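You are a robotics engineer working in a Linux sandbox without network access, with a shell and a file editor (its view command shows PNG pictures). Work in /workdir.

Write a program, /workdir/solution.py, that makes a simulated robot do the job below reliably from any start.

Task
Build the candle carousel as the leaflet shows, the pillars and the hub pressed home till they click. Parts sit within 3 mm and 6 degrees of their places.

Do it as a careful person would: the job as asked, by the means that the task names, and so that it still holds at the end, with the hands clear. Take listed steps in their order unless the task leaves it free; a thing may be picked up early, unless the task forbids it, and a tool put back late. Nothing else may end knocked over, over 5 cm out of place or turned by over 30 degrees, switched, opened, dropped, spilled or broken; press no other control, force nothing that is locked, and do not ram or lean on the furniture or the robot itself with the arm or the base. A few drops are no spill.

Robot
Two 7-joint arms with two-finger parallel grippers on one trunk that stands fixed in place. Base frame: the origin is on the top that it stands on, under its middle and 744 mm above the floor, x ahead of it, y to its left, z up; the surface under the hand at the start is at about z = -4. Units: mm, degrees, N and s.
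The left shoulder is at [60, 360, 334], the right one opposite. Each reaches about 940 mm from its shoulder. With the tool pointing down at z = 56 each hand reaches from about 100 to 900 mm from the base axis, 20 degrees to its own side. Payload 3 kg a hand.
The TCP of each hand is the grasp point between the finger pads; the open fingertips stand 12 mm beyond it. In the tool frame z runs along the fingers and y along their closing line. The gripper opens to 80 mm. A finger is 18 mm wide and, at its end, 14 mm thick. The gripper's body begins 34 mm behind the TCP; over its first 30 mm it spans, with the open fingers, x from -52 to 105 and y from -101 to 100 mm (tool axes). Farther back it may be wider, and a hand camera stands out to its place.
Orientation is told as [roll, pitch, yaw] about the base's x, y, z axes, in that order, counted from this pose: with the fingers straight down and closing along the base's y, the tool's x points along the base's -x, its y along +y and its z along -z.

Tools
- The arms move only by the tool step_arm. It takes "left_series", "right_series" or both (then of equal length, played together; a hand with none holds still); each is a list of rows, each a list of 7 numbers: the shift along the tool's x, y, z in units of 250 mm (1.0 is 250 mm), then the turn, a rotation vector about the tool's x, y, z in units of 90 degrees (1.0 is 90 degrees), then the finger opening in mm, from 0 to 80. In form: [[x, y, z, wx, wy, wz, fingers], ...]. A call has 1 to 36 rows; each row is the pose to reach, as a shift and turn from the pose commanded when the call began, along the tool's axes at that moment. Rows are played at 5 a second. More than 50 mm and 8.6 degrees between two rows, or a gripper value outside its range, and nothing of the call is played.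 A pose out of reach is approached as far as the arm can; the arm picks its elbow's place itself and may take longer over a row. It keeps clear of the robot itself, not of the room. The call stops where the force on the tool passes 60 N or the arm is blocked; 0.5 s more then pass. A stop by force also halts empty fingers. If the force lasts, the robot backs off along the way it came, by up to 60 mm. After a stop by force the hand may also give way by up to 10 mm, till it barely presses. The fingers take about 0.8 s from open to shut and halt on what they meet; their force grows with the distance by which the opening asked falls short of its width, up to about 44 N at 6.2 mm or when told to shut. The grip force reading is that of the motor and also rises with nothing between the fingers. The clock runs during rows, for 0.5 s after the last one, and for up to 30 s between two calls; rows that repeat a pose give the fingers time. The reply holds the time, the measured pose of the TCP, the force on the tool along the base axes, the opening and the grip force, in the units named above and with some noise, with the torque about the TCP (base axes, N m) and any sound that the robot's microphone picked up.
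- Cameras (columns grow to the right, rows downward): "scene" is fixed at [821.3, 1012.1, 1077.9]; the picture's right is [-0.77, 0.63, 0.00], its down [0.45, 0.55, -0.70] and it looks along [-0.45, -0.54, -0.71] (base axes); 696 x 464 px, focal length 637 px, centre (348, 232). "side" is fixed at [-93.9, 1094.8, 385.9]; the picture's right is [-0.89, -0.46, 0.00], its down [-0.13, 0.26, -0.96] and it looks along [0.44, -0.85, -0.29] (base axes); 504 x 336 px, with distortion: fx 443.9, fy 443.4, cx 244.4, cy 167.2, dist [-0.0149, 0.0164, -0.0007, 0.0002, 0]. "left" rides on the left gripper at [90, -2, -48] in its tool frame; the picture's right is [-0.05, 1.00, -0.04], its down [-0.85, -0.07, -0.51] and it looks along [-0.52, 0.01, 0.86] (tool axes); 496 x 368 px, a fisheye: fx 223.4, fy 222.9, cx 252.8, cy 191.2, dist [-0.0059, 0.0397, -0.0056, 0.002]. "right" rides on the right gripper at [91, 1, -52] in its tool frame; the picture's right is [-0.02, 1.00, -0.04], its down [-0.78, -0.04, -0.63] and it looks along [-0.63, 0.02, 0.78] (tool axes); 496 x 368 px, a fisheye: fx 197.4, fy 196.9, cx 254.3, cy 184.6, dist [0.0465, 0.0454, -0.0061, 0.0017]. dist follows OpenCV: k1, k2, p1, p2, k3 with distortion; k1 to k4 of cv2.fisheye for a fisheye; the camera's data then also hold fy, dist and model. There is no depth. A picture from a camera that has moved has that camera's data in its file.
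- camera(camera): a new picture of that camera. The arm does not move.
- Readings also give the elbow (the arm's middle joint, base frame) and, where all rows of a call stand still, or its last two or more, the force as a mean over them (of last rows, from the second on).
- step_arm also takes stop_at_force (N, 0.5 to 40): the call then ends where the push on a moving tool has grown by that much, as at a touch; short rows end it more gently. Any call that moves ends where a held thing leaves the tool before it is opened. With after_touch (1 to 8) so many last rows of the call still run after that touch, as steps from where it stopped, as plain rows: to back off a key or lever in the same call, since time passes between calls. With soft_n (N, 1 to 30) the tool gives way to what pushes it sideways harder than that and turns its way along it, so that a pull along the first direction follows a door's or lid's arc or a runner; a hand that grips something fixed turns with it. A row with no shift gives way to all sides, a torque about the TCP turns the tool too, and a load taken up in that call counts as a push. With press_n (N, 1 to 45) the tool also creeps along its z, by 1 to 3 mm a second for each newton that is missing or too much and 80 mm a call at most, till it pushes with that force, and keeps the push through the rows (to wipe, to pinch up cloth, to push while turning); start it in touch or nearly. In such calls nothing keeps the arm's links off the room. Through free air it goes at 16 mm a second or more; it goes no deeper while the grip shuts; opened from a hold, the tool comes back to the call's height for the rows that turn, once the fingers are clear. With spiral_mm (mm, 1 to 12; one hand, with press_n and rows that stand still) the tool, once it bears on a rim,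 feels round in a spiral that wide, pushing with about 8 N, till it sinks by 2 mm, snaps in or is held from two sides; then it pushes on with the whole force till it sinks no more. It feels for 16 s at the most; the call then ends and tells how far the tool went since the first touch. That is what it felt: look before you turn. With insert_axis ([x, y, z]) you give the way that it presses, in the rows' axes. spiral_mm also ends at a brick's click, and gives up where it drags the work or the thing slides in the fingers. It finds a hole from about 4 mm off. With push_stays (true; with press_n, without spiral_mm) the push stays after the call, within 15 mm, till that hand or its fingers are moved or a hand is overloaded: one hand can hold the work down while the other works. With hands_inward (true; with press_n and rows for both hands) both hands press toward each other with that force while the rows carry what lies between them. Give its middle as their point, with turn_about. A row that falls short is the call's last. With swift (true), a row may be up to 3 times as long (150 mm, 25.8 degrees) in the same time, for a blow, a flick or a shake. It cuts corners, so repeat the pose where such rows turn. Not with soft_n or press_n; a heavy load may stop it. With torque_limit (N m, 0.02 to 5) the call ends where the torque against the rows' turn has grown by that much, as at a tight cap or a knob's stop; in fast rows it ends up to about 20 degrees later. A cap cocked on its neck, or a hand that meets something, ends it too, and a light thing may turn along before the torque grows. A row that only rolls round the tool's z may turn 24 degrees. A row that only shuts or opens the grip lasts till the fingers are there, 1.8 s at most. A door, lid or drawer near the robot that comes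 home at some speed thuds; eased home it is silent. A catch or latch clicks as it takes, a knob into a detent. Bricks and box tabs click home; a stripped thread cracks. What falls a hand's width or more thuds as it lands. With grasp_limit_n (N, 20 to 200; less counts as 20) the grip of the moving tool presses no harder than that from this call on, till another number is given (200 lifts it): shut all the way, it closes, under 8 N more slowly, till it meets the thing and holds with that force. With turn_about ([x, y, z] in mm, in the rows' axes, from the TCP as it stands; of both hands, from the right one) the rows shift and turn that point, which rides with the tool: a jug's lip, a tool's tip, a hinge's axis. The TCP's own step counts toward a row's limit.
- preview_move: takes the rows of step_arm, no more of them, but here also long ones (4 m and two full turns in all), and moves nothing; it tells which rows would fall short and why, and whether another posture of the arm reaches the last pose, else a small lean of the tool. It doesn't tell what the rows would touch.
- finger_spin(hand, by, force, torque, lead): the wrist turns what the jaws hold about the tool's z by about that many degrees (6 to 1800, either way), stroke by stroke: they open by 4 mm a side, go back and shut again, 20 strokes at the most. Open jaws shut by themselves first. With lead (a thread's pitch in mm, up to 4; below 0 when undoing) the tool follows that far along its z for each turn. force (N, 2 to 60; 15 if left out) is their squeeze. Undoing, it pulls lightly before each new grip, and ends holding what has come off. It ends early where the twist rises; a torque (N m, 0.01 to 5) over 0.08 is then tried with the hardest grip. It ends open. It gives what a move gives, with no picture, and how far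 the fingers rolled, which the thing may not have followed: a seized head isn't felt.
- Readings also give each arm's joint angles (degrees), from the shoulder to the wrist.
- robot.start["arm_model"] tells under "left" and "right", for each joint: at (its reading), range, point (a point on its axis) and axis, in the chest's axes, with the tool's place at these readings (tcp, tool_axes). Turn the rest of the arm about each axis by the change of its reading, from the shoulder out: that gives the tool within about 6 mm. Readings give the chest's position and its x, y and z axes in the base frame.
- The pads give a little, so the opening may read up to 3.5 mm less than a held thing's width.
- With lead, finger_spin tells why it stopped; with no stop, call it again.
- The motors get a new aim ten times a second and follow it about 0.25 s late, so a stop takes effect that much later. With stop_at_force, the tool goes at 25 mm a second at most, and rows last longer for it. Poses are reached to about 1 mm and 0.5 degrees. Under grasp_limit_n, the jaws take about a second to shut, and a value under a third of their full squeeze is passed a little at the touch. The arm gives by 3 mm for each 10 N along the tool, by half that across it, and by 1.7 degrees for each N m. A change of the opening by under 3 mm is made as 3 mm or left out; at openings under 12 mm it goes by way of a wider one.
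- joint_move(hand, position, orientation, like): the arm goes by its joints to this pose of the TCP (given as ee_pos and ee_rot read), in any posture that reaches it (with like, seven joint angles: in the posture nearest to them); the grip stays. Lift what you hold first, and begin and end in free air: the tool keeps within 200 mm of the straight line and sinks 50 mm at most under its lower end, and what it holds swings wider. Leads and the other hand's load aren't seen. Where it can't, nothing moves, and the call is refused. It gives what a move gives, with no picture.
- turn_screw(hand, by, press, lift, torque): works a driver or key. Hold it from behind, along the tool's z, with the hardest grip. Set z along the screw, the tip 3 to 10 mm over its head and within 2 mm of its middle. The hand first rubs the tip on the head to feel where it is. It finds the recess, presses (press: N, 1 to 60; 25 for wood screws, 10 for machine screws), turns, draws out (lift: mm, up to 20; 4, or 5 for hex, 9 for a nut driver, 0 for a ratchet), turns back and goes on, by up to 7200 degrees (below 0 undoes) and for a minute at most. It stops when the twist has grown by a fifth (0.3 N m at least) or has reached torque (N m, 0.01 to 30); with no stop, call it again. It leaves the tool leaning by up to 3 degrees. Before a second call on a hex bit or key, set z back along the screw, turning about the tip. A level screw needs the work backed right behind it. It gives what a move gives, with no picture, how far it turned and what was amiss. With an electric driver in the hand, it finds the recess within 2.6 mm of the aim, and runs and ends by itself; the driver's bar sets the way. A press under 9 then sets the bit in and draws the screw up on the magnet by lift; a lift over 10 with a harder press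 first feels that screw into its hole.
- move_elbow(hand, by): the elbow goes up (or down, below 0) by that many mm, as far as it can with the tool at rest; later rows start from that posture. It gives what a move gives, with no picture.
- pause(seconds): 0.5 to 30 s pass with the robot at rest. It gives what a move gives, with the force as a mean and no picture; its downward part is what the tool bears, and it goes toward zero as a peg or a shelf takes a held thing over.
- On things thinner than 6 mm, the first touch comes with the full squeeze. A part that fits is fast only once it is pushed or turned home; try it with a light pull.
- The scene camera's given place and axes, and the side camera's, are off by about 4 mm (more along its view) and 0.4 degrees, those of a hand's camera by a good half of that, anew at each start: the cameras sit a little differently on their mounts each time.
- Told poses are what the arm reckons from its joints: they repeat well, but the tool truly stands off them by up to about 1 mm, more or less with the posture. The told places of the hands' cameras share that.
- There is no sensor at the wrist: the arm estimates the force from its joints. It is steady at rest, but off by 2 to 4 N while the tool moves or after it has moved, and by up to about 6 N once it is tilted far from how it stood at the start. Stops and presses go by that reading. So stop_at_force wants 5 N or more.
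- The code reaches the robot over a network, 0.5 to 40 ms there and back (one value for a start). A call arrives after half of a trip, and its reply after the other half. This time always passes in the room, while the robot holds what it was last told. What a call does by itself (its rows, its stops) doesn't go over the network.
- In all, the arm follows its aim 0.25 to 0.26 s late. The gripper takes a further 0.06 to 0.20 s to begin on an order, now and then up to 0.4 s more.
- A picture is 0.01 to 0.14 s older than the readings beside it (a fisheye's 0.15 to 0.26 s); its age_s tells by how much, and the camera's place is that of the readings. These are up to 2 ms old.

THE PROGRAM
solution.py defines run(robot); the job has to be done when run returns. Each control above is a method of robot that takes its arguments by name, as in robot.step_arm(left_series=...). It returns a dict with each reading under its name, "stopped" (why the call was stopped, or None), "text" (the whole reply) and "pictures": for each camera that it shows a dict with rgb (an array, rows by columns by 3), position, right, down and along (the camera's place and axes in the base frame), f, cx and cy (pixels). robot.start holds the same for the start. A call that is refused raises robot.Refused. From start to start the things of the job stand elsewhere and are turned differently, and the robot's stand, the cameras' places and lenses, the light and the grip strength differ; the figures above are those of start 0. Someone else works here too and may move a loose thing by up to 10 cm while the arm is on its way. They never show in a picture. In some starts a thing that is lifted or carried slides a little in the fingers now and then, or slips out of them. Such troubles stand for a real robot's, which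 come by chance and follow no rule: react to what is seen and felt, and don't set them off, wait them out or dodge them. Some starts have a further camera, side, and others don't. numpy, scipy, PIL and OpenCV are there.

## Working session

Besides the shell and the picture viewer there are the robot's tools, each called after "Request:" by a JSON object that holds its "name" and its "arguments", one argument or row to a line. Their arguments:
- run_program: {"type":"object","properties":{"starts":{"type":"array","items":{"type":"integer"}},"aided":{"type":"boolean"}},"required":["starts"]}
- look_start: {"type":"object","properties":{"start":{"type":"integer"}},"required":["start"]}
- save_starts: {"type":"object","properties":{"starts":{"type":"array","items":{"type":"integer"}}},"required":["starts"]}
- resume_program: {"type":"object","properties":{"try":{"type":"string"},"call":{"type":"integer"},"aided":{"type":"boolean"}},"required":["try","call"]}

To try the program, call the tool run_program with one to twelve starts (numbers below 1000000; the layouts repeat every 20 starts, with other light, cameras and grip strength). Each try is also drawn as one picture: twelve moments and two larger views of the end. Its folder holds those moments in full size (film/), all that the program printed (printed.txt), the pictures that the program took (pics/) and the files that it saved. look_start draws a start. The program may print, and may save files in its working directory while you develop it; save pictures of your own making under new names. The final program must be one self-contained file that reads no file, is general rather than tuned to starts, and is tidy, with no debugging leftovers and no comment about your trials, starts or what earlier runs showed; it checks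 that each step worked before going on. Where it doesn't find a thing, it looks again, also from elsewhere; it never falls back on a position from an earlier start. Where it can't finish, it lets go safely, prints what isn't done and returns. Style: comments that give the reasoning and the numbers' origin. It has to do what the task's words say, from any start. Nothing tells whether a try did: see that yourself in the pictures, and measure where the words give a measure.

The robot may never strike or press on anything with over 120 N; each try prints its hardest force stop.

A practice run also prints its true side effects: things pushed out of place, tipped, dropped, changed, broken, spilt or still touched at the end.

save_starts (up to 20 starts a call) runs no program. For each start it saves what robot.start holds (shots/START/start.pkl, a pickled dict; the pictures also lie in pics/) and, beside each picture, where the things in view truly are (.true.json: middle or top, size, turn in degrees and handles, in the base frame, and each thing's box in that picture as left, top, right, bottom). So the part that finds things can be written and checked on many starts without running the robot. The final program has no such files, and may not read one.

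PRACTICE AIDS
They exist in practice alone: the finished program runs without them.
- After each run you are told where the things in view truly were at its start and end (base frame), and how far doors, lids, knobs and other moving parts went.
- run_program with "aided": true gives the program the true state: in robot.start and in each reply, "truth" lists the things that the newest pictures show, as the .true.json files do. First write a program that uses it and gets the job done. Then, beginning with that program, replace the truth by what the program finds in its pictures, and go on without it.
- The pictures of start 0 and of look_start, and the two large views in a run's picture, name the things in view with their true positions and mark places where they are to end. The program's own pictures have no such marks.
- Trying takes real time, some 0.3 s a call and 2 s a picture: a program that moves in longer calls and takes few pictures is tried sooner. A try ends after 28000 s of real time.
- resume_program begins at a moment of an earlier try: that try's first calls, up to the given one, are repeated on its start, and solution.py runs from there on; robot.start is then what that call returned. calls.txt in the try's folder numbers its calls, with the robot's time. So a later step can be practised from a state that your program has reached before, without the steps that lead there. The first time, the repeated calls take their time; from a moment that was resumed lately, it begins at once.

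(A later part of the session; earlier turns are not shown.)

Request:
{"name": "resume_program", "arguments": {
  "try": "021_start5",
  "call": 747,
  "aided": true
}}

```text
start 5: the program ran to its end; ended at 949 s after 87 calls; force stops 0; side effects: none; picture: runs/023_start5/film.png
truly, at the start (base frame, mm): carousel base middle [355.0, -36.0, 16.0], turned -109.0 degrees; spindle middle [470.0, 148.0, 101.0], turned -96.0 degrees; carousel disc middle [282.0, 203.0, 15.0], turned 4.0 degrees; fir tree middle [327.0, 305.0, 28.0], turned 1.0 degrees; toadstool middle [251.0, 288.0, 22.0], turned -153.0 degrees; wooden bell middle [244.0, 371.0, 23.0], turned -140.0 degrees; three-armed crown middle [403.0, -296.0, 20.0], turned -96.0 degrees; vane middle [199.0, -390.0, 23.0], turned -103.0 degrees; vane middle [245.0, -401.0, 23.0], turned -103.0 degrees; vane middle [291.0, -411.0, 23.0], turned -103.0 degrees; vane middle [337.0, -422.0, 23.0], turned -103.0 degrees; vane middle [383.0, -433.0, 23.0], turned -103.0 degrees; vane middle [428.0, -444.0, 23.0], turned -103.0 degrees; small red candle middle [395.0, 294.0, 34.0], turned 71.0 degrees; small red candle middle [390.0, 249.0, 34.0], turned 83.0 degrees; small red candle middle [374.0, 177.0, 34.0], turned 5.0 degrees
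truly, at the end (base frame, mm): carousel base middle [356.0, -36.0, 16.0], turned -109.0 degrees; spindle middle [355.0, -36.0, 117.0], turned -127.0 degrees; carousel disc middle [356.0, -36.0, 60.0], turned 132.0 degrees; fir tree middle [380.0, -14.0, 78.0], turned 127.0 degrees; toadstool middle [324.0, -26.0, 72.0], turned 3.0 degrees; wooden bell middle [363.0, -68.0, 73.0], turned -152.0 degrees; three-armed crown middle [371.0, -42.0, 184.0], turned -19.0 degrees; vane middle [198.0, -390.0, 22.0], turned -103.0 degrees; vane middle [244.0, -401.0, 23.0], turned -103.0 degrees; vane middle [290.0, -411.0, 23.0], turned -103.0 degrees; vane middle [336.0, -422.0, 23.0], turned -103.0 degrees; vane middle [416.0, -25.0, 240.0], turned 11.0 degrees; vane middle [296.0, -48.0, 241.0], turned -169.0 degrees; small red candle middle [370.0, -110.0, 50.0], turned 44.0 degrees; small red candle middle [284.0, -11.0, 50.0], turned -18.0 degrees; small red candle middle [413.0, 13.0, 50.0], turned -147.0 degrees
```

```bash
cd /workdir && cut -c1-180 runs/023_start5/printed.txt | head -14; cat dev/pics.py; rm -f v/a.png; python3 dev/pics.py 023_start5:752,756,757
```

```text
[747 0s] SLIDE [ 323.1 -375.6   -4.5] lean 0.0 yaw -13.3 [array([   0., -100.]), array([ 160., -100.])]
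[752 861s]   sight tray agr 0.00 n 0 d [0. 0. 0.] rot [0. 0. 0.]  
[752 861s] !! vane: the tray does not show where it should be
[758 867s]   search tray {} [('[ 323.2 -375.4   -4.6] lean 0.0 yaw -13.5', 0.89)] 0.1s
[758 867s] SLIDE [ 323.2 -375.4   -4.6] lean 0.0 yaw -13.5 [array([   0., -100.]), array([ 160., -100.])]
[761 871s]   sight tray agr 0.00 n 0 d [0. 0. 0.] rot [0. 0. 0.]  
[761 871s] !! vane: the tray does not show where it should be
[767 877s]   search tray {} [('[ 323.3 -375.7   -4.6] lean 0.0 yaw -13.3', 0.9)] 0.2s
[767 877s] SLIDE [ 323.3 -375.7   -4.6] lean 0.0 yaw -13.3 [array([   0., -100.]), array([ 160., -100.])]
[770 880s]   sight tray agr 0.00 n 0 d [0. 0. 0.] rot [0. 0. 0.]  
[770 880s] !! vane: the tray does not show where it should be
[776 886s]   search tray {} [('[ 323.4 -375.4   -4.6] lean 0.0 yaw -13.4', 0.9)] 0.1s
[776 886s] SLIDE [ 323.4 -375.4   -4.6] lean 0.0 yaw -13.4 [array([   0., -100.]), array([ 160., -100.])]
[779 890s]   sight tray agr 0.00 n 0 d [0. 0. 0.] rot [0. 0. 0.]  
"pics.py run:n,n,.. ... -> v/a.png (rotated by 180)"
import sys,pickle,cv2,numpy as np
ims=[]
for a in sys.argv[1:]:
    r,ns=a.split(':'); log=pickle.load(open(f'/workdir/runs/{r}/log.pkl','rb'))
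    P={p['n']:p for n,k,o in log if n=='camera' for p in o['pictures'].values()}
    for n in ns.split(','):
        im=P[int(n)]['rgb'][::-1,::-1,::-1].copy(); cv2.putText(im,f'{r} {n}',(3,14),0,.5,(0,255,255)); ims.append(im)
c=min(3,len(ims)); ims+=[0*ims[0]]*(-len(ims)%c)
cv2.imwrite('/workdir/v/a.png',np.vstack([np.hstack(ims[i:i+c]) for i in range(0,len(ims),c)]))Traceback (most recent call last):
  File "/workdir/dev/pics.py", line 8, in <module>
    im=P[int(n)]['rgb'][::-1,::-1,::-1].copy(); cv2.putText(im,f'{r} {n}',(3,14),0,.5,(0,255,255)); ims.append(im)
       ~^^^^^^^^
KeyError: 756
```

```bash
cd /workdir && python3 - <<'E'
import sys; sys.path.append('dev')
from ed import *
sub('g_','''        views = nearest(views, middle, 6 if kind == "leaflet" else 3)
''','''        views = nearest(views, middle, 6 if kind == "leaflet" else 3) or views[-2:]
''')
E
python3 dev/build.py resume=021_start5:747
```

```text
2211 lines
```

Request:
{"name": "resume_program", "arguments": {
  "try": "021_start5",
  "call": 747,
  "aided": true
}}

```text
start 5: the program ran to its end; ended at 991 s after 138 calls; force stops 0; side effects: none; picture: runs/024_start5/film.png
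truly, at the start (base frame, mm): carousel base middle [355.0, -36.0, 16.0], turned -109.0 degrees; spindle middle [470.0, 148.0, 101.0], turned -96.0 degrees; carousel disc middle [282.0, 203.0, 15.0], turned 4.0 degrees; fir tree middle [327.0, 305.0, 28.0], turned 1.0 degrees; toadstool middle [251.0, 288.0, 22.0], turned -153.0 degrees; wooden bell middle [244.0, 371.0, 23.0], turned -140.0 degrees; three-armed crown middle [403.0, -296.0, 20.0], turned -96.0 degrees; vane middle [199.0, -390.0, 23.0], turned -103.0 degrees; vane middle [245.0, -401.0, 23.0], turned -103.0 degrees; vane middle [291.0, -411.0, 23.0], turned -103.0 degrees; vane middle [337.0, -422.0, 23.0], turned -103.0 degrees; vane middle [383.0, -433.0, 23.0], turned -103.0 degrees; vane middle [428.0, -444.0, 23.0], turned -103.0 degrees; small red candle middle [395.0, 294.0, 34.0], turned 71.0 degrees; small red candle middle [390.0, 249.0, 34.0], turned 83.0 degrees; small red candle middle [374.0, 177.0, 34.0], turned 5.0 degrees
truly, at the end (base frame, mm): carousel base middle [356.0, -36.0, 16.0], turned -109.0 degrees; spindle middle [355.0, -36.0, 117.0], turned -127.0 degrees; carousel disc middle [356.0, -36.0, 60.0], turned 132.0 degrees; fir tree middle [380.0, -14.0, 78.0], turned 127.0 degrees; toadstool middle [324.0, -26.0, 72.0], turned 3.0 degrees; wooden bell middle [363.0, -68.0, 73.0], turned -152.0 degrees; three-armed crown middle [371.0, -42.0, 184.0], turned -19.0 degrees; vane middle [201.0, -382.0, 23.0], turned -103.0 degrees; vane middle [247.0, -392.0, 23.0], turned -103.0 degrees; vane middle [293.0, -402.0, 23.0], turned -103.0 degrees; vane middle [339.0, -413.0, 23.0], turned -103.0 degrees; vane middle [416.0, -25.0, 240.0], turned 11.0 degrees; vane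 middle [296.0, -48.0, 241.0], turned -169.0 degrees; small red candle middle [370.0, -110.0, 50.0], turned 44.0 degrees; small red candle middle [284.0, -11.0, 50.0], turned -18.0 degrees; small red candle middle [413.0, 13.0, 50.0], turned -147.0 degrees
```

```bash
cd /workdir && cut -c1-180 runs/024_start5/printed.txt | head -24
```

```text
[747 0s] SLIDE [ 323.1 -375.6   -4.5] lean 0.0 yaw -13.3 [array([   0., -100.]), array([ 160., -100.])]
[752 861s]   sight tray agr 0.63 n 521 d [-0.2  1.9 -0. ] rot [-0.  0. -0.]  
[754 864s]   feel miss [ 0.6 -0.3 -0.1] dF [ 0.  -1.7 -3.2]
[756 865s]   sight tray agr 0.67 n 1143 d [ 0.3  0.  -0.6] rot [-0.  0.  0.]  
[762 872s] !! vane: the fingers shut to 21.0 mm
[762 872s] SLIDE [ 323.2 -373.6   -5.2] lean 0.0 yaw -13.3 [array([   0., -100.]), array([ 160., -100.])]
[765 874s]   sight tray agr 0.62 n 518 d [-0.2  0.4 -0. ] rot [-0.   0.   0.4]  
[767 876s]   feel miss [ 0.3  0.2 -0.3] dF [ 0.7  0.7 -1.6]
[769 878s]   sight tray agr 0.50 n 1136 d [-0.   0.4 -0.5] rot [-0.  0. -0.]  
[776 884s] !! vane: the fingers shut to 21.0 mm
[776 884s] SLIDE [ 323.  -372.8   -5.8] lean 0.0 yaw -12.9 [array([   0., -140.]), array([ 120., -140.])]
[779 886s]   sight tray agr 0.72 n 526 d [ 0.3  0.  -0. ] rot [-0.  0. -0.]  
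[781 889s]   feel miss [-0.1  0.6  0.2] dF [-0.2  1.3 -0.7]
[783 890s]   sight tray agr 0.61 n 1148 d [ 0.2  0.5 -0.3] rot [-0.  0. -0.]  
[790 898s] !! vane: the fingers shut to 21.0 mm
[790 898s] SLIDE [ 323.5 -372.3   -6.1] lean 0.0 yaw -13.0 [array([   0., -140.]), array([ 120., -140.])]
[793 900s]   sight tray agr 0.71 n 520 d [ 0.1  0.7 -0. ] rot [-0.   0.   0.2]  
[795 903s]   feel miss [ 0.3 -0.4  0.1] dF [-1.4 -1.3  0.5]
[797 904s]   sight tray agr 0.48 n 1139 d [-0.6  0.3 -0.5] rot [-0.   0.  -0.1]  
[798 905s] !! vane: the tray does not show where it should be
[804 911s]   search tray {} [('[ 323.5 -372.4   -4.6] lean 0.0 yaw -12.9', 0.9)] 0.2s
[804 911s] SLIDE [ 323.5 -372.4   -4.6] lean 0.0 yaw -12.9 [array([   0., -140.]), array([ 120., -140.])]
[807 914s]   sight tray agr 0.65 n 516 d [-0.4  1.1 -0. ] rot [-0.   0.   0.2]  
[809 917s]   feel miss [ 0.1  0.  -0.4] dF [-0.9  0.1  0.4]
```

```bash
cd /workdir && cat dev/snapl.py; cat src/f_vision.py
```

```text
"load(run,n): the Builder of a snapshot, with the current src"
import subprocess,pickle,io,zlib,os
def load(run,n):
    p=f'/tmp/sl_{os.getpid()}.py'; subprocess.run(['python3','/workdir/dev/build.py','out='+p],capture_output=True)
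    G={'__name__':'sol'}; exec(compile(open(p).read(),p,'exec'),G)
    class R: n=0; clock=0; truth=None
    G['REC']=R()
    b=G['Un'](io.BytesIO(zlib.decompress(pickle.load(open(f'/workdir/runs/{run}/snaps.pkl','rb'))[n]))).load()
    G['upgrade'](b)
    return G,b

# ---------------------------------------------------------------------------
# Seeing: a shape's outline is laid over the pictures and moved onto the edges there
# ---------------------------------------------------------------------------
def tints(rgb):
    """ln(red / green), ln(blue / green) and ln(brightness); the 8 counts calm the grain in the dark."""
    logs = np.log(np.maximum(rgb, 0) + 8)
    return np.stack([logs[..., 0] - logs[..., 1], logs[..., 2] - logs[..., 1],
                     (logs[..., 0] + logs[..., 1]) / 2], -1)


def likeness(tint, paint):
    """From 0 to 1: how well a tint agrees with a paint."""
    hue, half_angle, least, greatest = np.moveaxis(PAINT_TABLE[paint], -1, 0)
    strength = np.hypot(tint[..., 0], tint[..., 1]) + 1e-3
    off_hue = np.abs(wrap(np.degrees(np.arctan2(tint[..., 1], tint[..., 0])) - hue)) - half_angle
    misfit = ((np.maximum(off_hue, 0) / 10) ** 2 + (np.maximum(1 - strength / least, 0) / 0.35) ** 2
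              + (np.maximum(strength - greatest, 0) / 0.12) ** 2)
    return 1 / (1 + misfit ** 2)


def edge_likeness(inner, outer, paint):
    """From 0 to 1: how much it looks as if this paint ended between two tints."""
    step = inner - outer
    contrast = np.sqrt(step[..., 0] ** 2 + step[..., 1] ** 2 + 0.3 * step[..., 2] ** 2)
    contrast = np.where(paint == PAINT["dark"], -0.5 * step[..., 2], contrast)
    contrast = np.where(paint == PAINT["steel"], 2 * contrast, contrast)
    contrast = np.where((paint == PAINT["white"]) & (step[..., 2] < -0.2), 0, contrast)
    return likeness(inner, paint) * np.clip((contrast - 0.04) / 0.25, 0, 1)


def white_balance(rgb):
    """Gains that turn the commonest near-grey, which is the table's, into grey."""
    tint = tints(rgb[::3, ::3].reshape(-1, 3).astype(float))
    tint = tint[(tint[:, 2] > np.log(50)) & (tint[:, 2] < np.log(240)), :2]
    grey = np.zeros(2)
    for window in (0.3, 0.2, 0.15, 0.1, 0.07, 0.07):
        grey = np.median(tint[norm(tint - grey) < window], axis=0)
    return np.exp(-vec(grey[0], 0, grey[1]))


def camera_pose(picture):
    axes = np.array([picture["right"], picture["down"], picture["along"]], float).T
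    return pose(picture["position"], Rotation.from_matrix(axes).as_matrix())


class Camera:
    """A hand's camera: where it is told to sit on the tool, and where it is found to sit."""

    def __init__(self, picture, tool):
        self.told = inverse(tool) @ camera_pose(picture)
        self.mount = self.told.copy()
        self.gains = np.ones(3)
        self.focal = vec(picture["f"], picture["fy"])
        self.centre = vec(picture["cx"], picture["cy"]) - 0.5  # told from the corner of the first pixel
        self.dist = np.array(picture["dist"], float)

    def pixels(self, points):
        """OpenCV's fisheye model, for points in the camera's frame."""
        off_axis = np.hypot(points[..., 0], points[..., 1]) + 1e-9
        angle = np.arctan2(off_axis, points[..., 2])
        bent = angle * np.polyval([*self.dist[::-1], 1], angle * angle)
        return self.centre + self.focal * points[..., :2] * (bent / off_axis)[..., None]


class View:
    """One picture of a hand's camera, with the hand as it stood."""

    def __init__(self, camera, picture, opening):
        self.camera = camera
        self.tool = camera_pose(picture) @ inverse(camera.told)
        self.raw = picture["rgb"]
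        self.hand = finger_shape(opening)
        self.load = []  # (shape, pose) of what the hand held
        self.balance()

    def balance(self):
        self.rgb = (self.raw * self.camera.gains).astype(np.float32)
        self.tint = tints(cv2.GaussianBlur(self.rgb, (0, 0), 0.6)).astype(np.float32)
        self._patches = {}

    @property
    def frame(self):
        return self.tool @ self.camera.mount

    @property
    def eye(self):
        return self.frame[:3, 3]

    def pixels(self, points):
        return self.camera.pixels(apply(inverse(self.frame), points))

    def shows(self, pixels):
        """Whether pixels lie in the picture and in the lens's circle, which is about as wide."""
        height, width = self.rgb.shape[:2]
        return ((pixels > 4).all(-1) & (pixels < (width - 5, height - 5)).all(-1)
                & (norm(pixels - self.camera.centre) < 0.475 * width))

    @staticmethod
    def sample(image, pixels):
        grid = pixels.reshape(len(pixels), -1, 2).astype(np.float32)
        values = cv2.remap(image, grid, None, cv2.INTER_LINEAR, borderMode=cv2.BORDER_REPLICATE)
        return values.reshape(*pixels.shape[:-1], *image.shape[2:])

    def patches(self, paint):
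        """A picture that is high where this paint stands out from what is around it."""
        if paint not in self._patches:
            like = likeness(self.tint, paint).astype(np.float32)
            if paint in (PAINT["steel"], PAINT["dark"]):
                # Neither has a colour of its own: they are thin things darker than their ground.
                ground = cv2.morphologyEx(self.tint[..., 2], cv2.MORPH_CLOSE, np.ones((11, 11)))
                like *= np.clip((ground - self.tint[..., 2]) / 0.25, 0, 1)
            self._patches[paint] = cv2.GaussianBlur(like, (0, 0), 1.2) - 0.6 * cv2.blur(like, (41, 41))
        return self._patches[paint]

    def cast(self, shape, T, points):
        """Depth and paint at which the rays toward these points meet a shape."""
        eye = apply(inverse(T), self.eye)
        rays = unit(points.reshape(-1, 3) - self.eye) @ T[:3, :3]
        depth, paint = np.full(len(rays), np.inf), np.full(len(rays), -1)
        near = norm(np.cross(rays, shape.middle - eye)) < shape.radius
        if near.any():
            depth[near], paint[near] = shape.cast(eye, rays[near])
        paint[np.isinf(depth)] = -1
        return depth.reshape(points.shape[:-1]), paint.reshape(points.shape[:-1])


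class Outline:
    """The points of a shape at which a view should show one of its paints ending."""

    def __init__(self, view, shape, T, others=(), spacing=2.5, offset=np.eye(4)):
        """The shape stands at T @ offset, the points are kept in T's frame; others may hide some."""
        self.view = view
        T = T @ offset
        eye = apply(inverse(T), view.eye)
        focal = view.camera.focal[0]
        local, tangent = shape.creases(eye, spacing * max(norm(eye - shape.middle), 60) / focal)
        points, tangent = apply(T, local), tangent @ T[:3, :3].T
        distance = norm(points - view.eye)
        # One pixel across the line; rays at these many pixels tell the paints on its two sides.
        across = unit(np.cross(tangent, points - view.eye)) * (distance / focal)[:, None]
        probes = points + vec(-1.5, -0.1, 0.1, 1.5)[:, None, None] * across
        depth, paint = view.cast(shape, T, probes)
        on_line = np.abs(depth[1:3] - distance) < 4
        # Of two paints, the nearer or the more telling one counts as the inside.
        flip = on_line[1] & (~on_line[0] | np.isin(paint[1], (PAINT["wood"], PAINT["white"])))
        keep = on_line.any(0) & (depth[1:3].min(0) > distance - 4) & (paint[1] != paint[2])
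        keep &= (paint[0] == paint[1]) & (paint[2] == paint[3])
        self.whole = max(keep.sum(), 1)
        keep &= view.shows(view.pixels(points))
        probes = points[keep] + vec(-3, 3)[:, None, None] * across[keep]
        free = np.ones(keep.sum(), bool)
        for other, place in [(view.hand, view.tool), *others]:
            free &= view.cast(other, place, probes)[0].min(0, initial=np.inf) > distance[keep] - 3
        keep[keep] = free
        self.points = apply(offset, local[keep])
        self.outward = (np.where(flip[:, None], -across, across) @ T[:3, :3] @ offset[:3, :3].T)[keep]
        self.paint = np.where(flip, paint[2], paint[1])[keep]

    def scores(self, poses, reach=1.5, count=90):
        """For each pose, the summed likeness of the outline's points, and how many were used."""
        chosen = np.unique(np.linspace(0, len(self.points) - 1, min(count, len(self.points))).astype(int))
        if not len(chosen):
            return np.zeros(len(poses)), 0
        sides = self.points[chosen] + vec(-reach, reach)[:, None, None] * self.outward[chosen]
        seen = inverse(self.view.frame) @ poses
        points = np.einsum("pij,snj->psni", seen[:, :3, :3], sides) + seen[:, None, None, :3, 3]
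        tint = View.sample(self.view.tint, self.view.camera.pixels(points))
        return edge_likeness(tint[:, 0], tint[:, 1], self.paint[chosen]).sum(1), len(chosen)

    def find_edges(self, T, reach):
        """Looks up to reach pixels across the outline at pose T for the edge that belongs to it."""
        pixels = self.view.pixels(apply(T, self.points))
        self.normal = unit(self.view.pixels(apply(T, self.points + self.outward)) - pixels)
        along = self.normal[:, ::-1] * (1, -1)
        steps = np.arange(-reach - 2, reach + 2.1, 0.5)
        grid = pixels[:, None] + steps[:, None] * self.normal[:, None]
        rgb = sum(View.sample(self.view.rgb, grid + k * along[:, None]) for k in (-1, 0, 1)) / 3
        tint = tints(rgb)
        change = ndimage.gaussian_filter1d(rgb, 1.3, axis=1, order=1)
        # Shadows and shading change all channels alike, so a change of hue counts more.
        slope = norm(change - 0.5 * change.mean(-1, keepdims=True))
        before, here, after = slope[:, 3:-5], slope[:, 4:-4], slope[:, 5:-3]
        like = edge_likeness(tint[:, 1:-7], tint[:, 8:], self.paint[:, None])
        merit = like * np.sqrt(here) * (here >= before) * (here > after)
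        merit *= 1 - 0.4 * (steps[4:-4] / reach) ** 2
        best = np.arange(len(merit)), merit.argmax(1)
        bend = np.minimum(before[best] - 2 * here[best] + after[best], -1e-6)
        offset = steps[4:-4][best[1]] + 0.25 * np.clip((before[best] - after[best]) / bend, -1, 1)
        self.edges = pixels + offset[:, None] * self.normal
        self.trust = like[best] * (merit[best] > 0)

    def misses(self, T):
        return ((self.view.pixels(apply(T, self.points)) - self.edges) * self.normal).sum(1)


def least_misses(misses, trust, start, reach):
    """Robust Gauss-Newton. The unknowns are scaled so that 1 is what each is expected to be off by."""
    x = np.array(start, float)
    for width in (reach, reach / 2, reach / 3, reach / 4):
        now = misses(x)
        J = np.array([(misses(x + 0.01 * step) - now) / 0.01 for step in np.eye(len(x))]).T
        weight = trust / (1 + (now / max(width, 0.6)) ** 2) ** 2
        x -= np.linalg.solve(J.T @ (weight[:, None] * J) + np.eye(len(x)), J.T @ (weight * now) + x)
    return x


def nudged(T, change, about):
    """T shifted by change[:3] and turned by change[3:], both in the frame about."""
    return about @ pose(change[:3], turn(change[3:])) @ inverse(about) @ T


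def hunt(shape, views, guess, doubt, about, others=()):
    """A random search for the pose whose outline lies best on edges; it brings a Sighting within reach."""
    draws = np.random.default_rng(0).normal(size=(5, 400, 6)) * doubt
    for share, changes in zip((1, 0.8, 0.6, 0.4, 0.2), draws):
        poses = np.array([guess, *(nudged(guess, share * change, about) for change in changes)])
        score = sum(Outline(view, shape, guess, others).scores(poses, 1 + 2 * share, 60)[0] for view in views)
        guess = poses[np.argmax(score)]
    return guess


class Sighting:
    """A pose fitted to some views. agreement: the share of the visible outline that lies on edges."""

    def __init__(self, members, views, guess, doubt, others=(), about=None, reach=4.0, in_hand=False):
        """members: (shape, offset) pairs that move as one.

        doubt: by how many mm and degrees guess may be off, along the axes of the frame about.
        reach: how many mm from the first outline its edges are sought. in_hand: poses are in the tool's frame.
        """
        about = pose(guess[:3, 3]) if about is None else about
        # The seventh unknown: blur makes all of an outline seem up to a third of a pixel wider or thinner.
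        doubt = np.maximum(vec(*doubt, 0.3), 1e-4)
        x = np.zeros(7)

        def place(x, view):
            T = nudged(guess, (x * doubt)[:6], about)
            return view.tool @ T if in_hand else T

        def misses(x):
            places = {view: place(x, view) for view in views}
            return np.concatenate([line.misses(places[line.view]) for line in lines]) + x[6] * doubt[6]

        self.pose, self.agreement, self.count, self.lines = guess, 0.0, 0, []
        for share in (1, 0.6, 0.3) if reach < 5 else (1, 0.7, 0.4, 0.15):
            lines = [Outline(view, shape, place(x, view), [*others, *([] if in_hand else view.load)], offset=offset)
                     for view in views for shape, offset in members]
            lines = [line for line in lines if len(line.points)]
            if not lines:
                return
            for line in lines:
                T = place(x, line.view)
                distance = norm(apply(T, line.points.mean(0)) - line.view.eye)
                pixels = np.clip(round(share * reach * line.view.camera.focal[0] / distance), 2, 14)
                line.find_edges(T, pixels)
            trust = np.concatenate([line.trust for line in lines])
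            x = least_misses(misses, trust, x, pixels)
        self.pose, self.lines, self.count = nudged(guess, (x * doubt)[:6], about), lines, len(trust)
        self.agreement = (np.minimum(trust / 0.3, 1) * (np.abs(misses(x)) < 1.3)).sum() / (len(trust) + 3)


def calibrate(camera, views, shape, guess, size_doubt, others=()):
    """Corrects the camera's mount from views of the base, which stands level, and of the fingers.

    The fingers fix the camera's place on the tool, the base its axes; the views' distances
    from each other give the base's size. Returns the base's pose and that size factor.
    """
    # The mount is said to be off by a good 2 mm, more along the view, and by 0.2 degrees.
    doubt = vec(3, 3, 5, 0.3, 0.3, 0.3, 20, 20, 20, 10, size_doubt)

    def settle(x):
        change = x * doubt
        camera.mount = camera.told @ pose(change[:3], turn(change[3:6]))
        T = pose(guess[:3, 3] + change[6:9], turn(UP * change[9]) @ guess[:3, :3])
        return T, 1 + change[10]

    def misses(x):
        T, size = settle(x)
        grown = T @ np.diag([size, size, size, 1])
        return np.concatenate([line.misses(grown) for line in lines]
                              + [line.misses(line.view.tool) for line in pads])

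    lead = inverse(camera.told) @ camera.mount
    x = np.r_[lead[:3, 3], turn_of(lead[:3, :3]), np.zeros(5)] / doubt
    for reach in (6, 4, 2.5, 2):
        T, size = settle(x)
        lines = [line for line in (Outline(view, shape, T, others) for view in views) if len(line.points)]
        pads = [pad_outline(view) for view in views]
        for line in lines:
            line.find_edges(T @ np.diag([size, size, size, 1]), reach)
        for line in pads:
            line.find_edges(line.view.tool, min(reach, 3))
        x = least_misses(misses, np.concatenate([line.trust for line in lines + pads]), x, reach)
    return settle(x)


def pad_outline(view):
    """The outline of the black pads, without their grooved inner faces."""
    line = Outline(view, view.hand, view.tool, spacing=1.5)
    dark = line.paint == PAINT["dark"]
    keep = dark & (np.abs(line.points[:, 1]) > np.abs(line.points[dark, 1]).min() + 1.5)
    line.points, line.outward, line.paint = line.points[keep], line.outward[keep], line.paint[keep]
    return line


def grid(*ranges):
    return np.stack(np.meshgrid(*ranges, indexing="ij"), -1).reshape(-1, len(ranges)).astype(float)


def moved_copies(T, shifts):
    poses = np.tile(T, (len(shifts), 1, 1))
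    poses[:, :3, 3] += shifts
    return poses


def find_pads(camera, views):
    """A first correction of the camera's place on the tool: the shift that puts the pads right."""
    for span, reach in ((9.0, 3.0), (1.8, 1.5)):
        shifts = grid(*[np.linspace(-span, span, 13)] * 3)
        score = sum(pad_outline(view).scores(view.tool @ moved_copies(np.eye(4), shifts), reach)[0]
                    for view in views)
        camera.mount = shifted(camera.mount, -shifts[score > 0.98 * score.max()].mean(0))


def likely_places(shape, views, stances, centre, span):
    """Poses within span (x, y) of centre at which the views show the shape's paints, the likeliest first.

    Each of the stances, poses over the origin, is tried at every point of a 3 mm grid.
    """
    step = 3.0 if shape.radius < 200 else 9.0
    cores = np.array([apply(stance, [point for point, _ in shape.core]) for stance in stances])
    xs, ys = (np.arange(-half, half, step) for half in span + np.abs(cores[..., :2]).max((0, 1)))
    cells = (grid(xs, ys, [0]) + vec(*centre[:2], 0)).reshape(len(xs), -1, 3)
    levels, paints = 5 * np.round(cores[..., 2] / 5), np.array([paint for _, paint in shape.core])
    layers = {}  # how much of a paint the views show over each cell, at one level
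    for level in np.unique(levels):
        wanted = np.unique(paints[(levels == level).any(0)])
        amounts, weights = 0, 0.05
        for view in views:
            pixels = view.pixels(cells + level * UP)
            weight = view.shows(pixels) * (300 / norm(cells - view.eye)) ** 4  # near views count most
            amounts += weight * np.array([View.sample(view.patches(paint), pixels) for paint in wanted])
            weights += weight
        layers.update({(level, paint): np.float32(amount / weights) for paint, amount in zip(wanted, amounts)})
    best, which = np.zeros(cells.shape[:2]), np.zeros(cells.shape[:2], int)
    for index, core in enumerate(cores):
        score = sum(np.roll(layers[level, paint], (round(-x / step), round(-y / step)), (0, 1))
                    for (x, y, _), level, paint in zip(core, levels[index], paints))
        which[score > best] = index
        best = np.maximum(best, score)
    peaks = (best == ndimage.maximum_filter(best, 7)) & (best > 0.1 * len(shape.core))
    peaks &= (np.abs(cells[..., :2] - centre[:2]) < span).all(-1)
    return [shifted(stances[which[peaks][k]], cells[peaks][k]) for k in np.argsort(-best[peaks])[:200]]
```

```bash
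cd /workdir/dev && cat > t29.py <<'E'
"overlay of the tray: run snap pics"
import sys,pickle
from snapl import load
run=sys.argv[1]
G,b=load(run,int(sys.argv[2])); globals().update({k:v for k,v in G.items() if k not in('print','run','sys')}); w=b.world; a=b.arms[1]
log=pickle.load(open(f'/workdir/runs/{run}/log.pkl','rb'))
PP={p['n']:p for n,k,o in log if n=='camera' for p in o['pictures'].values()}
views=[View(a.camera,PP[int(n)],46) for n in sys.argv[3].split(',')]
t=w.the('tray')
S=w.sight_loose('tray',views,t.pose,[t]); print(S.agreement,P(S.pose))
ims=[]
for v in views:
    im=cv2.resize(v.raw[...,::-1],None,fx=2,fy=2,interpolation=cv2.INTER_CUBIC)
    l=Outline(v,t.shape,S.pose,w.solids([t]),5)
    for p in v.pixels(apply(S.pose,l.points)): cv2.circle(im,tuple(np.round(2*p+.5).astype(int).tolist()),1,(0,255,255),-1)
    ims.append(im[::-1,::-1])
cv2.imwrite('/workdir/v/a.png',np.hstack(ims))
E
rm -f ../v/a.png; python3 t29.py 024_start5 747 752,756
```

```text
0.6689413391245846 [ 323.2 -373.6   -5.2] lean 0.0 yaw -13.3
```

View /workdir/v/a.png

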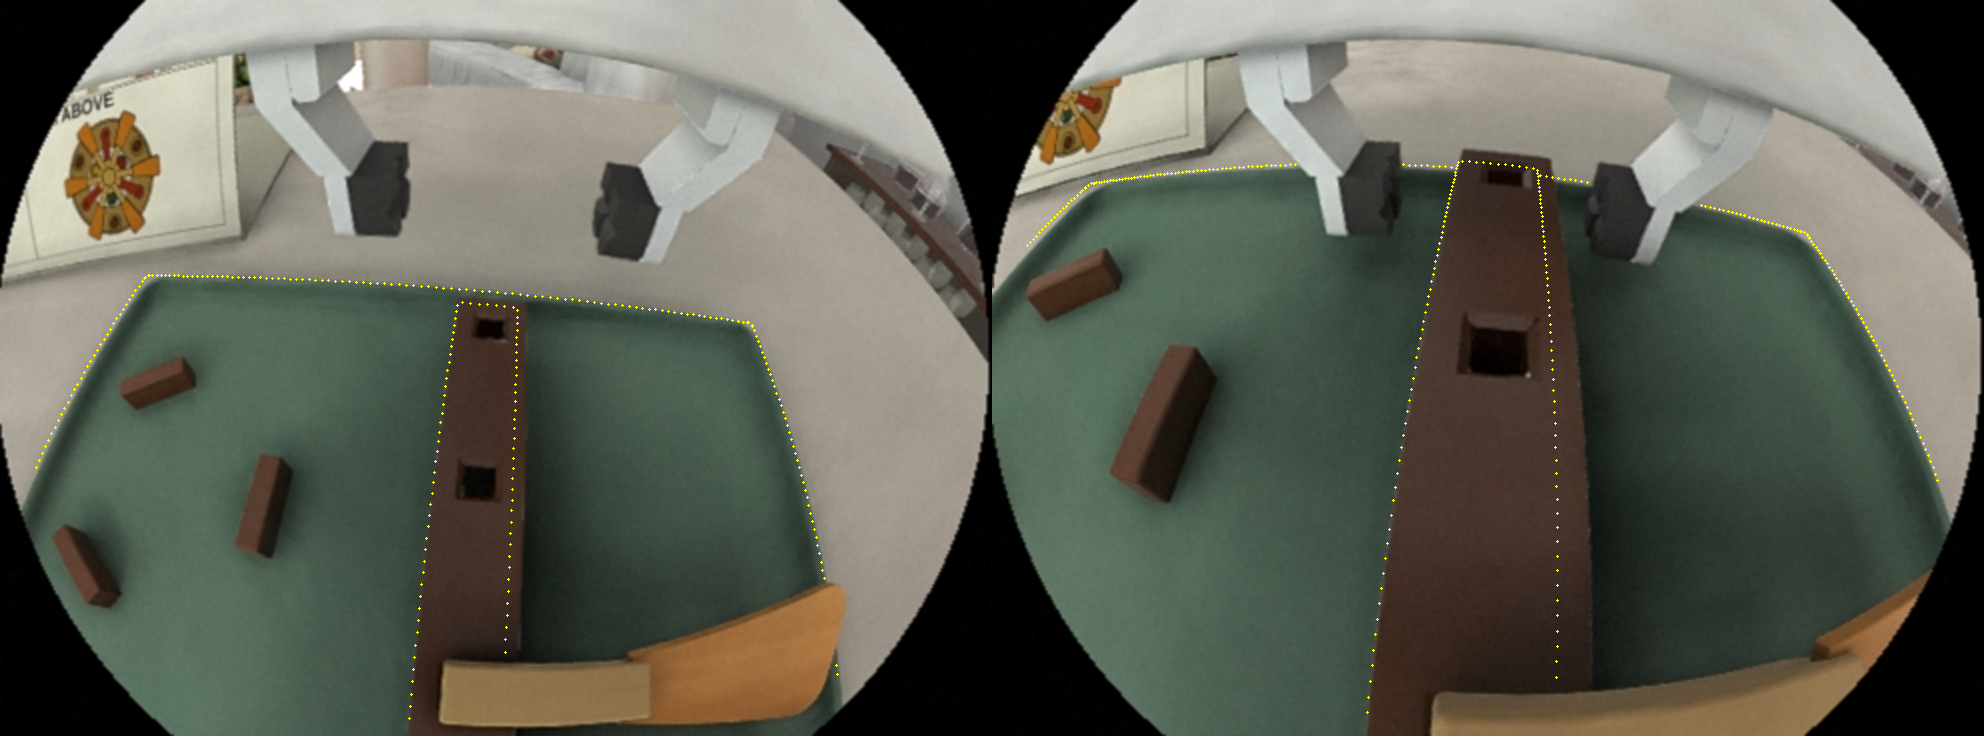

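```bash
cd /workdir/dev && cat > t30.py <<'E'
import sys,pickle
from snapl import load
G,b=load('024_start5',747); globals().update({k:v for k,v in G.items() if k not in('print','run','sys')}); w=b.world; a=b.arms[1]
def pics(run):
    log=pickle.load(open(f'/workdir/runs/{run}/log.pkl','rb'))
    return {p['n']:p for n,k,o in log if n=='camera' for p in o['pictures'].values()}
A=pics('024_start5'); B=pics('023_start5'); C=pics('022_start5')
print(sorted(B)[:4])
views=[View(a.camera,p,46) for p in (A[752],A[756],B[sorted(B)[1]],B[sorted(B)[2]],C[752])]
t=w.the('tray')
def solids(p):
    L,y0,y1,l,hw,top,rim=p
    s = box("tray", (-L, L), (y0, y1), (0, 5)) + box("brown", (-l, l), (-hw, hw), (5, top))
    for xs, ys in (((-L, -L+4), (y0, y1)), ((L-4, L), (y0, y1)),((-L, L), (y0, y0+4)), ((-L, L), (y1-4, y1))):
        s += box("tray", xs, ys, (0, rim))
    return Shape(s,w.scale)
T=t.pose
def f(p):
    S=Sighting([(solids(p),np.eye(4))],views,T,(15,15,0,0,0,6),w.solids([t]),reach=5)
    m=np.concatenate([l.misses(S.pose) for l in S.lines]); tr=np.concatenate([l.trust for l in S.lines])
    return np.mean((tr>0.1)*np.exp(-m**2/2)),S
p=vec(155,-114,167,140,12,28.5,17); best,S=f(p); print(best,S.agreement)
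for step in (1,1,1,.5,.5):
    for i in range(7):
        for d in (step,-step):
            q=p.copy(); q[i]+=d; s,S2=f(q)
            if s>best: best,p,S=s,q,S2; break
    print(p,best,S.agreement,P(S.pose))
for v in w.on_tray(): print(P(inverse(S.pose)@v.pose),w.scale)
E
python3 t30.py
```

```text
[752, 755, 758, 761]
0.5340419394528918 0.5858830713588684
[ 154.  -114.   166.   139.    11.    29.5   16. ] 0.6249016593243643 0.7417823642733463 [ 323.1 -375.2   -4.5] lean 0.0 yaw -13.2
[ 155.  -115.   165.   138.    11.    30.5   15. ] 0.7278077323677654 0.8390844569981296 [ 323.1 -375.2   -4.5] lean 0.0 yaw -13.3
[ 156.  -116.   165.   137.    11.    31.5   15. ] 0.7576683897218738 0.8427580461734235 [ 322.7 -375.2   -4.5] lean 0.0 yaw -13.3
[ 156.5 -115.5  165.   137.    11.    31.5   15. ] 0.7624683886791004 0.8600230239535042 [ 322.5 -375.2   -4.5] lean 0.0 yaw -13.3
[ 156.  -115.5  165.5  136.5   11.    31.5   14.5] 0.7710521722764804 0.884479303231693 [ 323.2 -375.4   -4.5] lean 0.0 yaw -13.3
[-23.8   0.2  13.4] lean 2.6 yaw -90.0 0.9448206307725793
[23.6  0.3 13.8] lean 2.8 yaw -89.9 0.9448206307725793
[-71.3  -0.1  13. ] lean 2.1 yaw -89.8 0.9448206307725793
[-118.2   -0.1   13.5] lean 2.3 yaw -90.1 0.9448206307725793
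```

```bash
cd /workdir && python3 - <<'E'
import sys; sys.path.append('dev')
from ed import *
span('e_','''    solids = box("tray", (-155, 155)''','''    return solids''','''    solids = box("tray", (-156, 156), (-116, 165), (0, 5)) + box("brown", (-136.5, 136.5), (-11, 11), (5, 31.5))
    for xs, ys in (((-156, -152), (-116, 165)), ((152, 156), (-116, 165)),
                   ((-156, 156), (-116, -112)), ((-156, 156), (161, 165))):
        solids += box("tray", xs, ys, (0, 14.7))
''')
sub('i_','RACK_GRIP = Grip((0, 0, 26), 20, 46, (0,))','RACK_GRIP = Grip((0, 0, 27), 22, 46, (0,))')
sub('g_','(15, 15, 0.1, 0, 0, 6)','(15, 15, 0, 0, 0, 6)')
E
python3 dev/build.py resume=021_start5:747
```

```text
2211 lines
```

Request:
{"name": "resume_program", "arguments": {
  "try": "021_start5",
  "call": 747,
  "aided": true
}}

```text
start 5: the program ran to its end; ended at 1107 s after 198 calls; force stops 0; side effects: none; picture: runs/025_start5/film.png
truly, at the start (base frame, mm): carousel base middle [355.0, -36.0, 16.0], turned -109.0 degrees; spindle middle [470.0, 148.0, 101.0], turned -96.0 degrees; carousel disc middle [282.0, 203.0, 15.0], turned 4.0 degrees; fir tree middle [327.0, 305.0, 28.0], turned 1.0 degrees; toadstool middle [251.0, 288.0, 22.0], turned -153.0 degrees; wooden bell middle [244.0, 371.0, 23.0], turned -140.0 degrees; three-armed crown middle [403.0, -296.0, 20.0], turned -96.0 degrees; vane middle [199.0, -390.0, 23.0], turned -103.0 degrees; vane middle [245.0, -401.0, 23.0], turned -103.0 degrees; vane middle [291.0, -411.0, 23.0], turned -103.0 degrees; vane middle [337.0, -422.0, 23.0], turned -103.0 degrees; vane middle [383.0, -433.0, 23.0], turned -103.0 degrees; vane middle [428.0, -444.0, 23.0], turned -103.0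 degrees; small red candle middle [395.0, 294.0, 34.0], turned 71.0 degrees; small red candle middle [390.0, 249.0, 34.0], turned 83.0 degrees; small red candle middle [374.0, 177.0, 34.0], turned 5.0 degrees
truly, at the end (base frame, mm): carousel base middle [356.0, -36.0, 16.0], turned -109.0 degrees; spindle middle [356.0, -35.0, 117.0], turned -125.0 degrees; carousel disc middle [356.0, -36.0, 60.0], turned 133.0 degrees; fir tree middle [380.0, -13.0, 78.0], turned 128.0 degrees; toadstool middle [324.0, -26.0, 72.0], turned 4.0 degrees; wooden bell middle [364.0, -68.0, 73.0], turned -151.0 degrees; three-armed crown middle [372.0, -41.0, 184.0], turned -19.0 degrees; vane middle [397.0, -80.0, 241.0], turned -48.0 degrees; vane middle [338.0, -93.0, 241.0], turned -108.0 degrees; vane middle [375.0, 23.0, 240.0], turned 72.0 degrees; vane middle [316.0, 10.0, 240.0], turned 132.0 degrees; vane middle [416.0, -22.0, 240.0], turned 12.0 degrees; vane middle [297.0, -48.0, 241.0], turned -168.0 degrees; small red candle middle [370.0, -110.0, 50.0], turned 44.0 degrees; small red candle middle [284.0, -11.0, 50.0], turned -18.0 degrees; small red candle middle [413.0, 13.0, 50.0], turned -147.0 degrees
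```

```bash
cd /workdir && grep -E "SLIDE|tray|!!|PICK|PLACE|>>|feel" runs/025_start5/printed.txt | cut -c1-170 | head -50
```

```text
[747 0s] SLIDE [ 323.1 -375.6   -4.5] lean 0.0 yaw -13.3 [array([   0., -100.]), array([ 160., -100.])]
[752 861s]   sight tray agr 0.92 n 538 d [-0.1  0.4  0. ] rot [-0.  -0.   0.1]  
[754 864s]   feel miss [ 0.4 -0.1  0.5] dF [ 0.  -1.4 -2. ]
[756 865s]   sight tray agr 0.92 n 1178 d [-0.3 -0.1 -0. ] rot [0.  0.  0.1]  
[762 874s]   feel miss [-0.7  0.3 -0.3] dF [-0.3 -1.5 -1.3]
[763 882s]   feel miss [ 0.6 -0.3 -0.5] dF [-0.2  0.2 -3.2]
[767 885s]   sight tray agr 0.92 n 448 d [0.9 0.3 0. ] rot [-0.  -0.   0.2]  
[767 885s] PICK vane right [ 504. -499.   41.] yaw -103 tilt 13 cost 15.0 q [-17.  14.  -1. 142.  28.  28.  59.] cpu 1
[773 893s]   feel miss [-0.6  0.4 -0.5] dF [-2.2  0.8  0.9]
[781 900s] PLACE vane right [332.  -9. 258.] yaw 131 tilt 10 cost 16.0 q [ 55. -14.   0. 139. -11.  58. -69.] cpu 2
[800 924s]   feel miss [-0.  -0.4  0.7] dF [1.5 0.1 2.4]
[804 927s] PICK vane right [ 458. -488.   40.] yaw -103 tilt 12 cost 17.3 q [-16.   9.  -2. 150.  30.  26.  57.] cpu 8
[811 938s]   feel miss [0.2 0.  0. ] dF [-0.4 -0.9  2.2]
[819 945s] PLACE vane right [367.  -0. 258.] yaw 71 tilt 10 cost 16.9 q [ 50.  -6.   0. 128.  -3.  67. -19.] cpu 8
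[843 972s] >> step_arm stopped in row 9 (right hand): the force on the tool changed by as much as was asked; the commanded pose now lies on the row's line, as far along a
[844 973s]   feel miss [-0.3 -0.7  0.8] dF [-0.1  0.1  2.6]
[848 976s] PICK vane right [ 366. -467.   40.] yaw -103 tilt 19 cost 15.4 q [-18.  -1.  -3. 163.  43.  28.  41.] cpu 15
[856 988s]   feel miss [0.1 0.2 0.6] dF [-1.5  0.6 -1.6]
[864 994s] PLACE vane right [379. -62. 258.] yaw -50 tilt 17 cost 15.4 q [ 37. -16.  -0. 142.  21.  57.  75.] cpu 16
[885 1020s]   feel miss [ 0.8 -0.3  0. ] dF [ 0.6 -1.2  1.3]
[889 1023s] PICK vane right [ 412. -478.   40.] yaw -103 tilt 12 cost 18.5 q [-15.   4.  -4. 158.  32.  23.  55.] cpu 24
[896 1033s]   feel miss [ 0.3  0.3 -0.3] dF [-0.2 -1.2  0. ]
[904 1040s] PLACE vane right [344. -69. 259.] yaw -108 tilt 10 cost 14.3 q [  61.  -28.  -17.  153.   -5.   45. -203.] cpu 24
[920 1066s] >> step_arm stopped in row 10 (right hand): the force on the tool changed by as much as was asked; the commanded pose now lies on the row's line, as far along
[921 1066s]   feel miss [-0.5  0.1  1. ] dF [-0.2  0.   3.4]
[925 1070s] SLIDE [ 484.6 -475.5   -4.5] lean 0.0 yaw -13.1 [array([-162.,   -0.]), array([-162.,  100.])]
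[932 1083s]   sight tray agr 0.93 n 562 d [-1.2 -0.6  0. ] rot [-0.  -0.   0.2]  
[934 1086s]   feel miss [-0.2 -0.  -0.6] dF [ 1.8  0.7 -0.9]
[936 1087s]   sight tray agr 0.92 n 1218 d [-0.2  0.2 -0. ] rot [0. 0. 0.]  
[939 1096s]   feel miss [ 0.4  0.5 -0.2] dF [-0.1 -2.2 -1.8]
[940 1101s]   feel miss [-0.4 -0.5 -0.3] dF [1.2 0.7 1.7]
[944 1104s]   sight tray agr 0.89 n 464 d [1.  0.5 0. ] rot [-0. -0.  0.]  
[945 1107s] !! The carousel is built.
```

View /workdir/runs/025_start5/film.png

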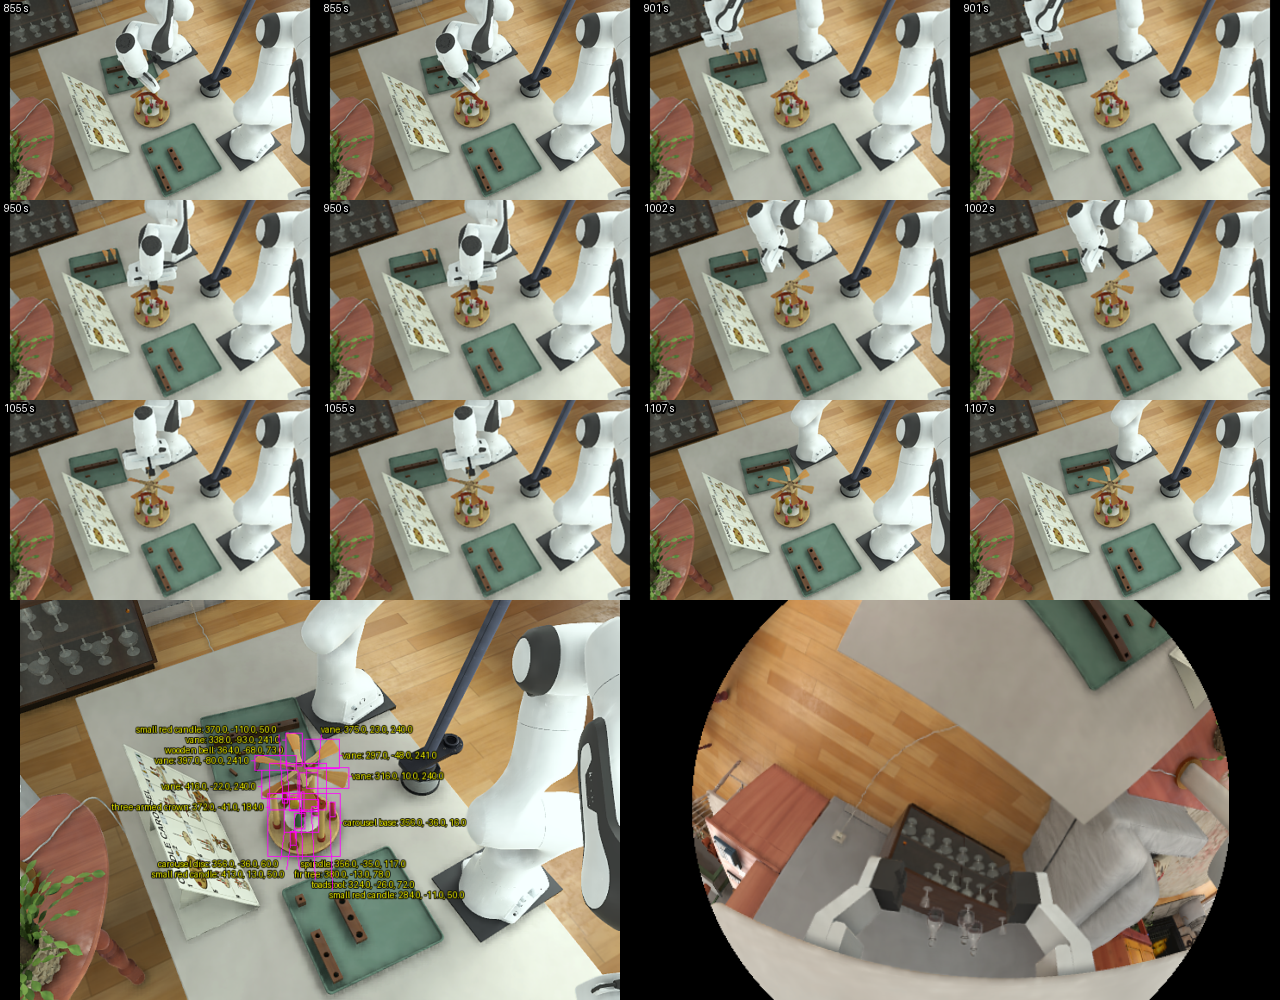

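```bash
cd /workdir && python3 - <<'E'
import sys; sys.path.append('dev')
from ed import *
sub('i_','''                around, hand = {thing: arm.fixtures([thing]) for thing in things}, arm.hand(grip.opening)
''','''                around, hand = {thing: arm.fixtures([thing, *rack(thing)]) for thing in things}, arm.hand(grip.opening)
''')
sub('i_','''    kind, skin, point = things[0].kind''','''    def rack(thing):
        """A vane's grip is made to end just above the rack."""
        return world.all("tray") if kind == "vane" and not world.is_fallen(kind, thing.pose) else []

    kind, skin, point = things[0].kind''')
sub('k_','''        for step in ([self.let_go] if self.arm.held else []) + [self.arm.park, self.arm.other.park]:
            try:
                step()
''','''        for step, due in ((self.let_go, self.arm.held), (self.return_tray, self.tray_way_back), (self.park, True)):
            try:
                if due:
                    step()
''')
sub('k_','''    def finish(self):''','''    def park(self):
        self.arm.park()
        self.arm.other.park()

    def finish(self):''')
E
python3 dev/build.py; cat dev/sum.sh
```

```text
2220 lines
#!/bin/bash
# sum.sh NNN : problems of all runs of a batch
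for d in $(ls -d /workdir/runs/$1_start* | sort -V); do echo "== $(basename $d)"; grep '!!\|RETURNED\|STOPPED\|Error\|Failed:\|heard' $d/printed.txt | grep -v "'heard: snap'" | sed 's/  */ /g' | cut -c1-${3:-140} | uniq -f2 | head -${2:-8}; done
```

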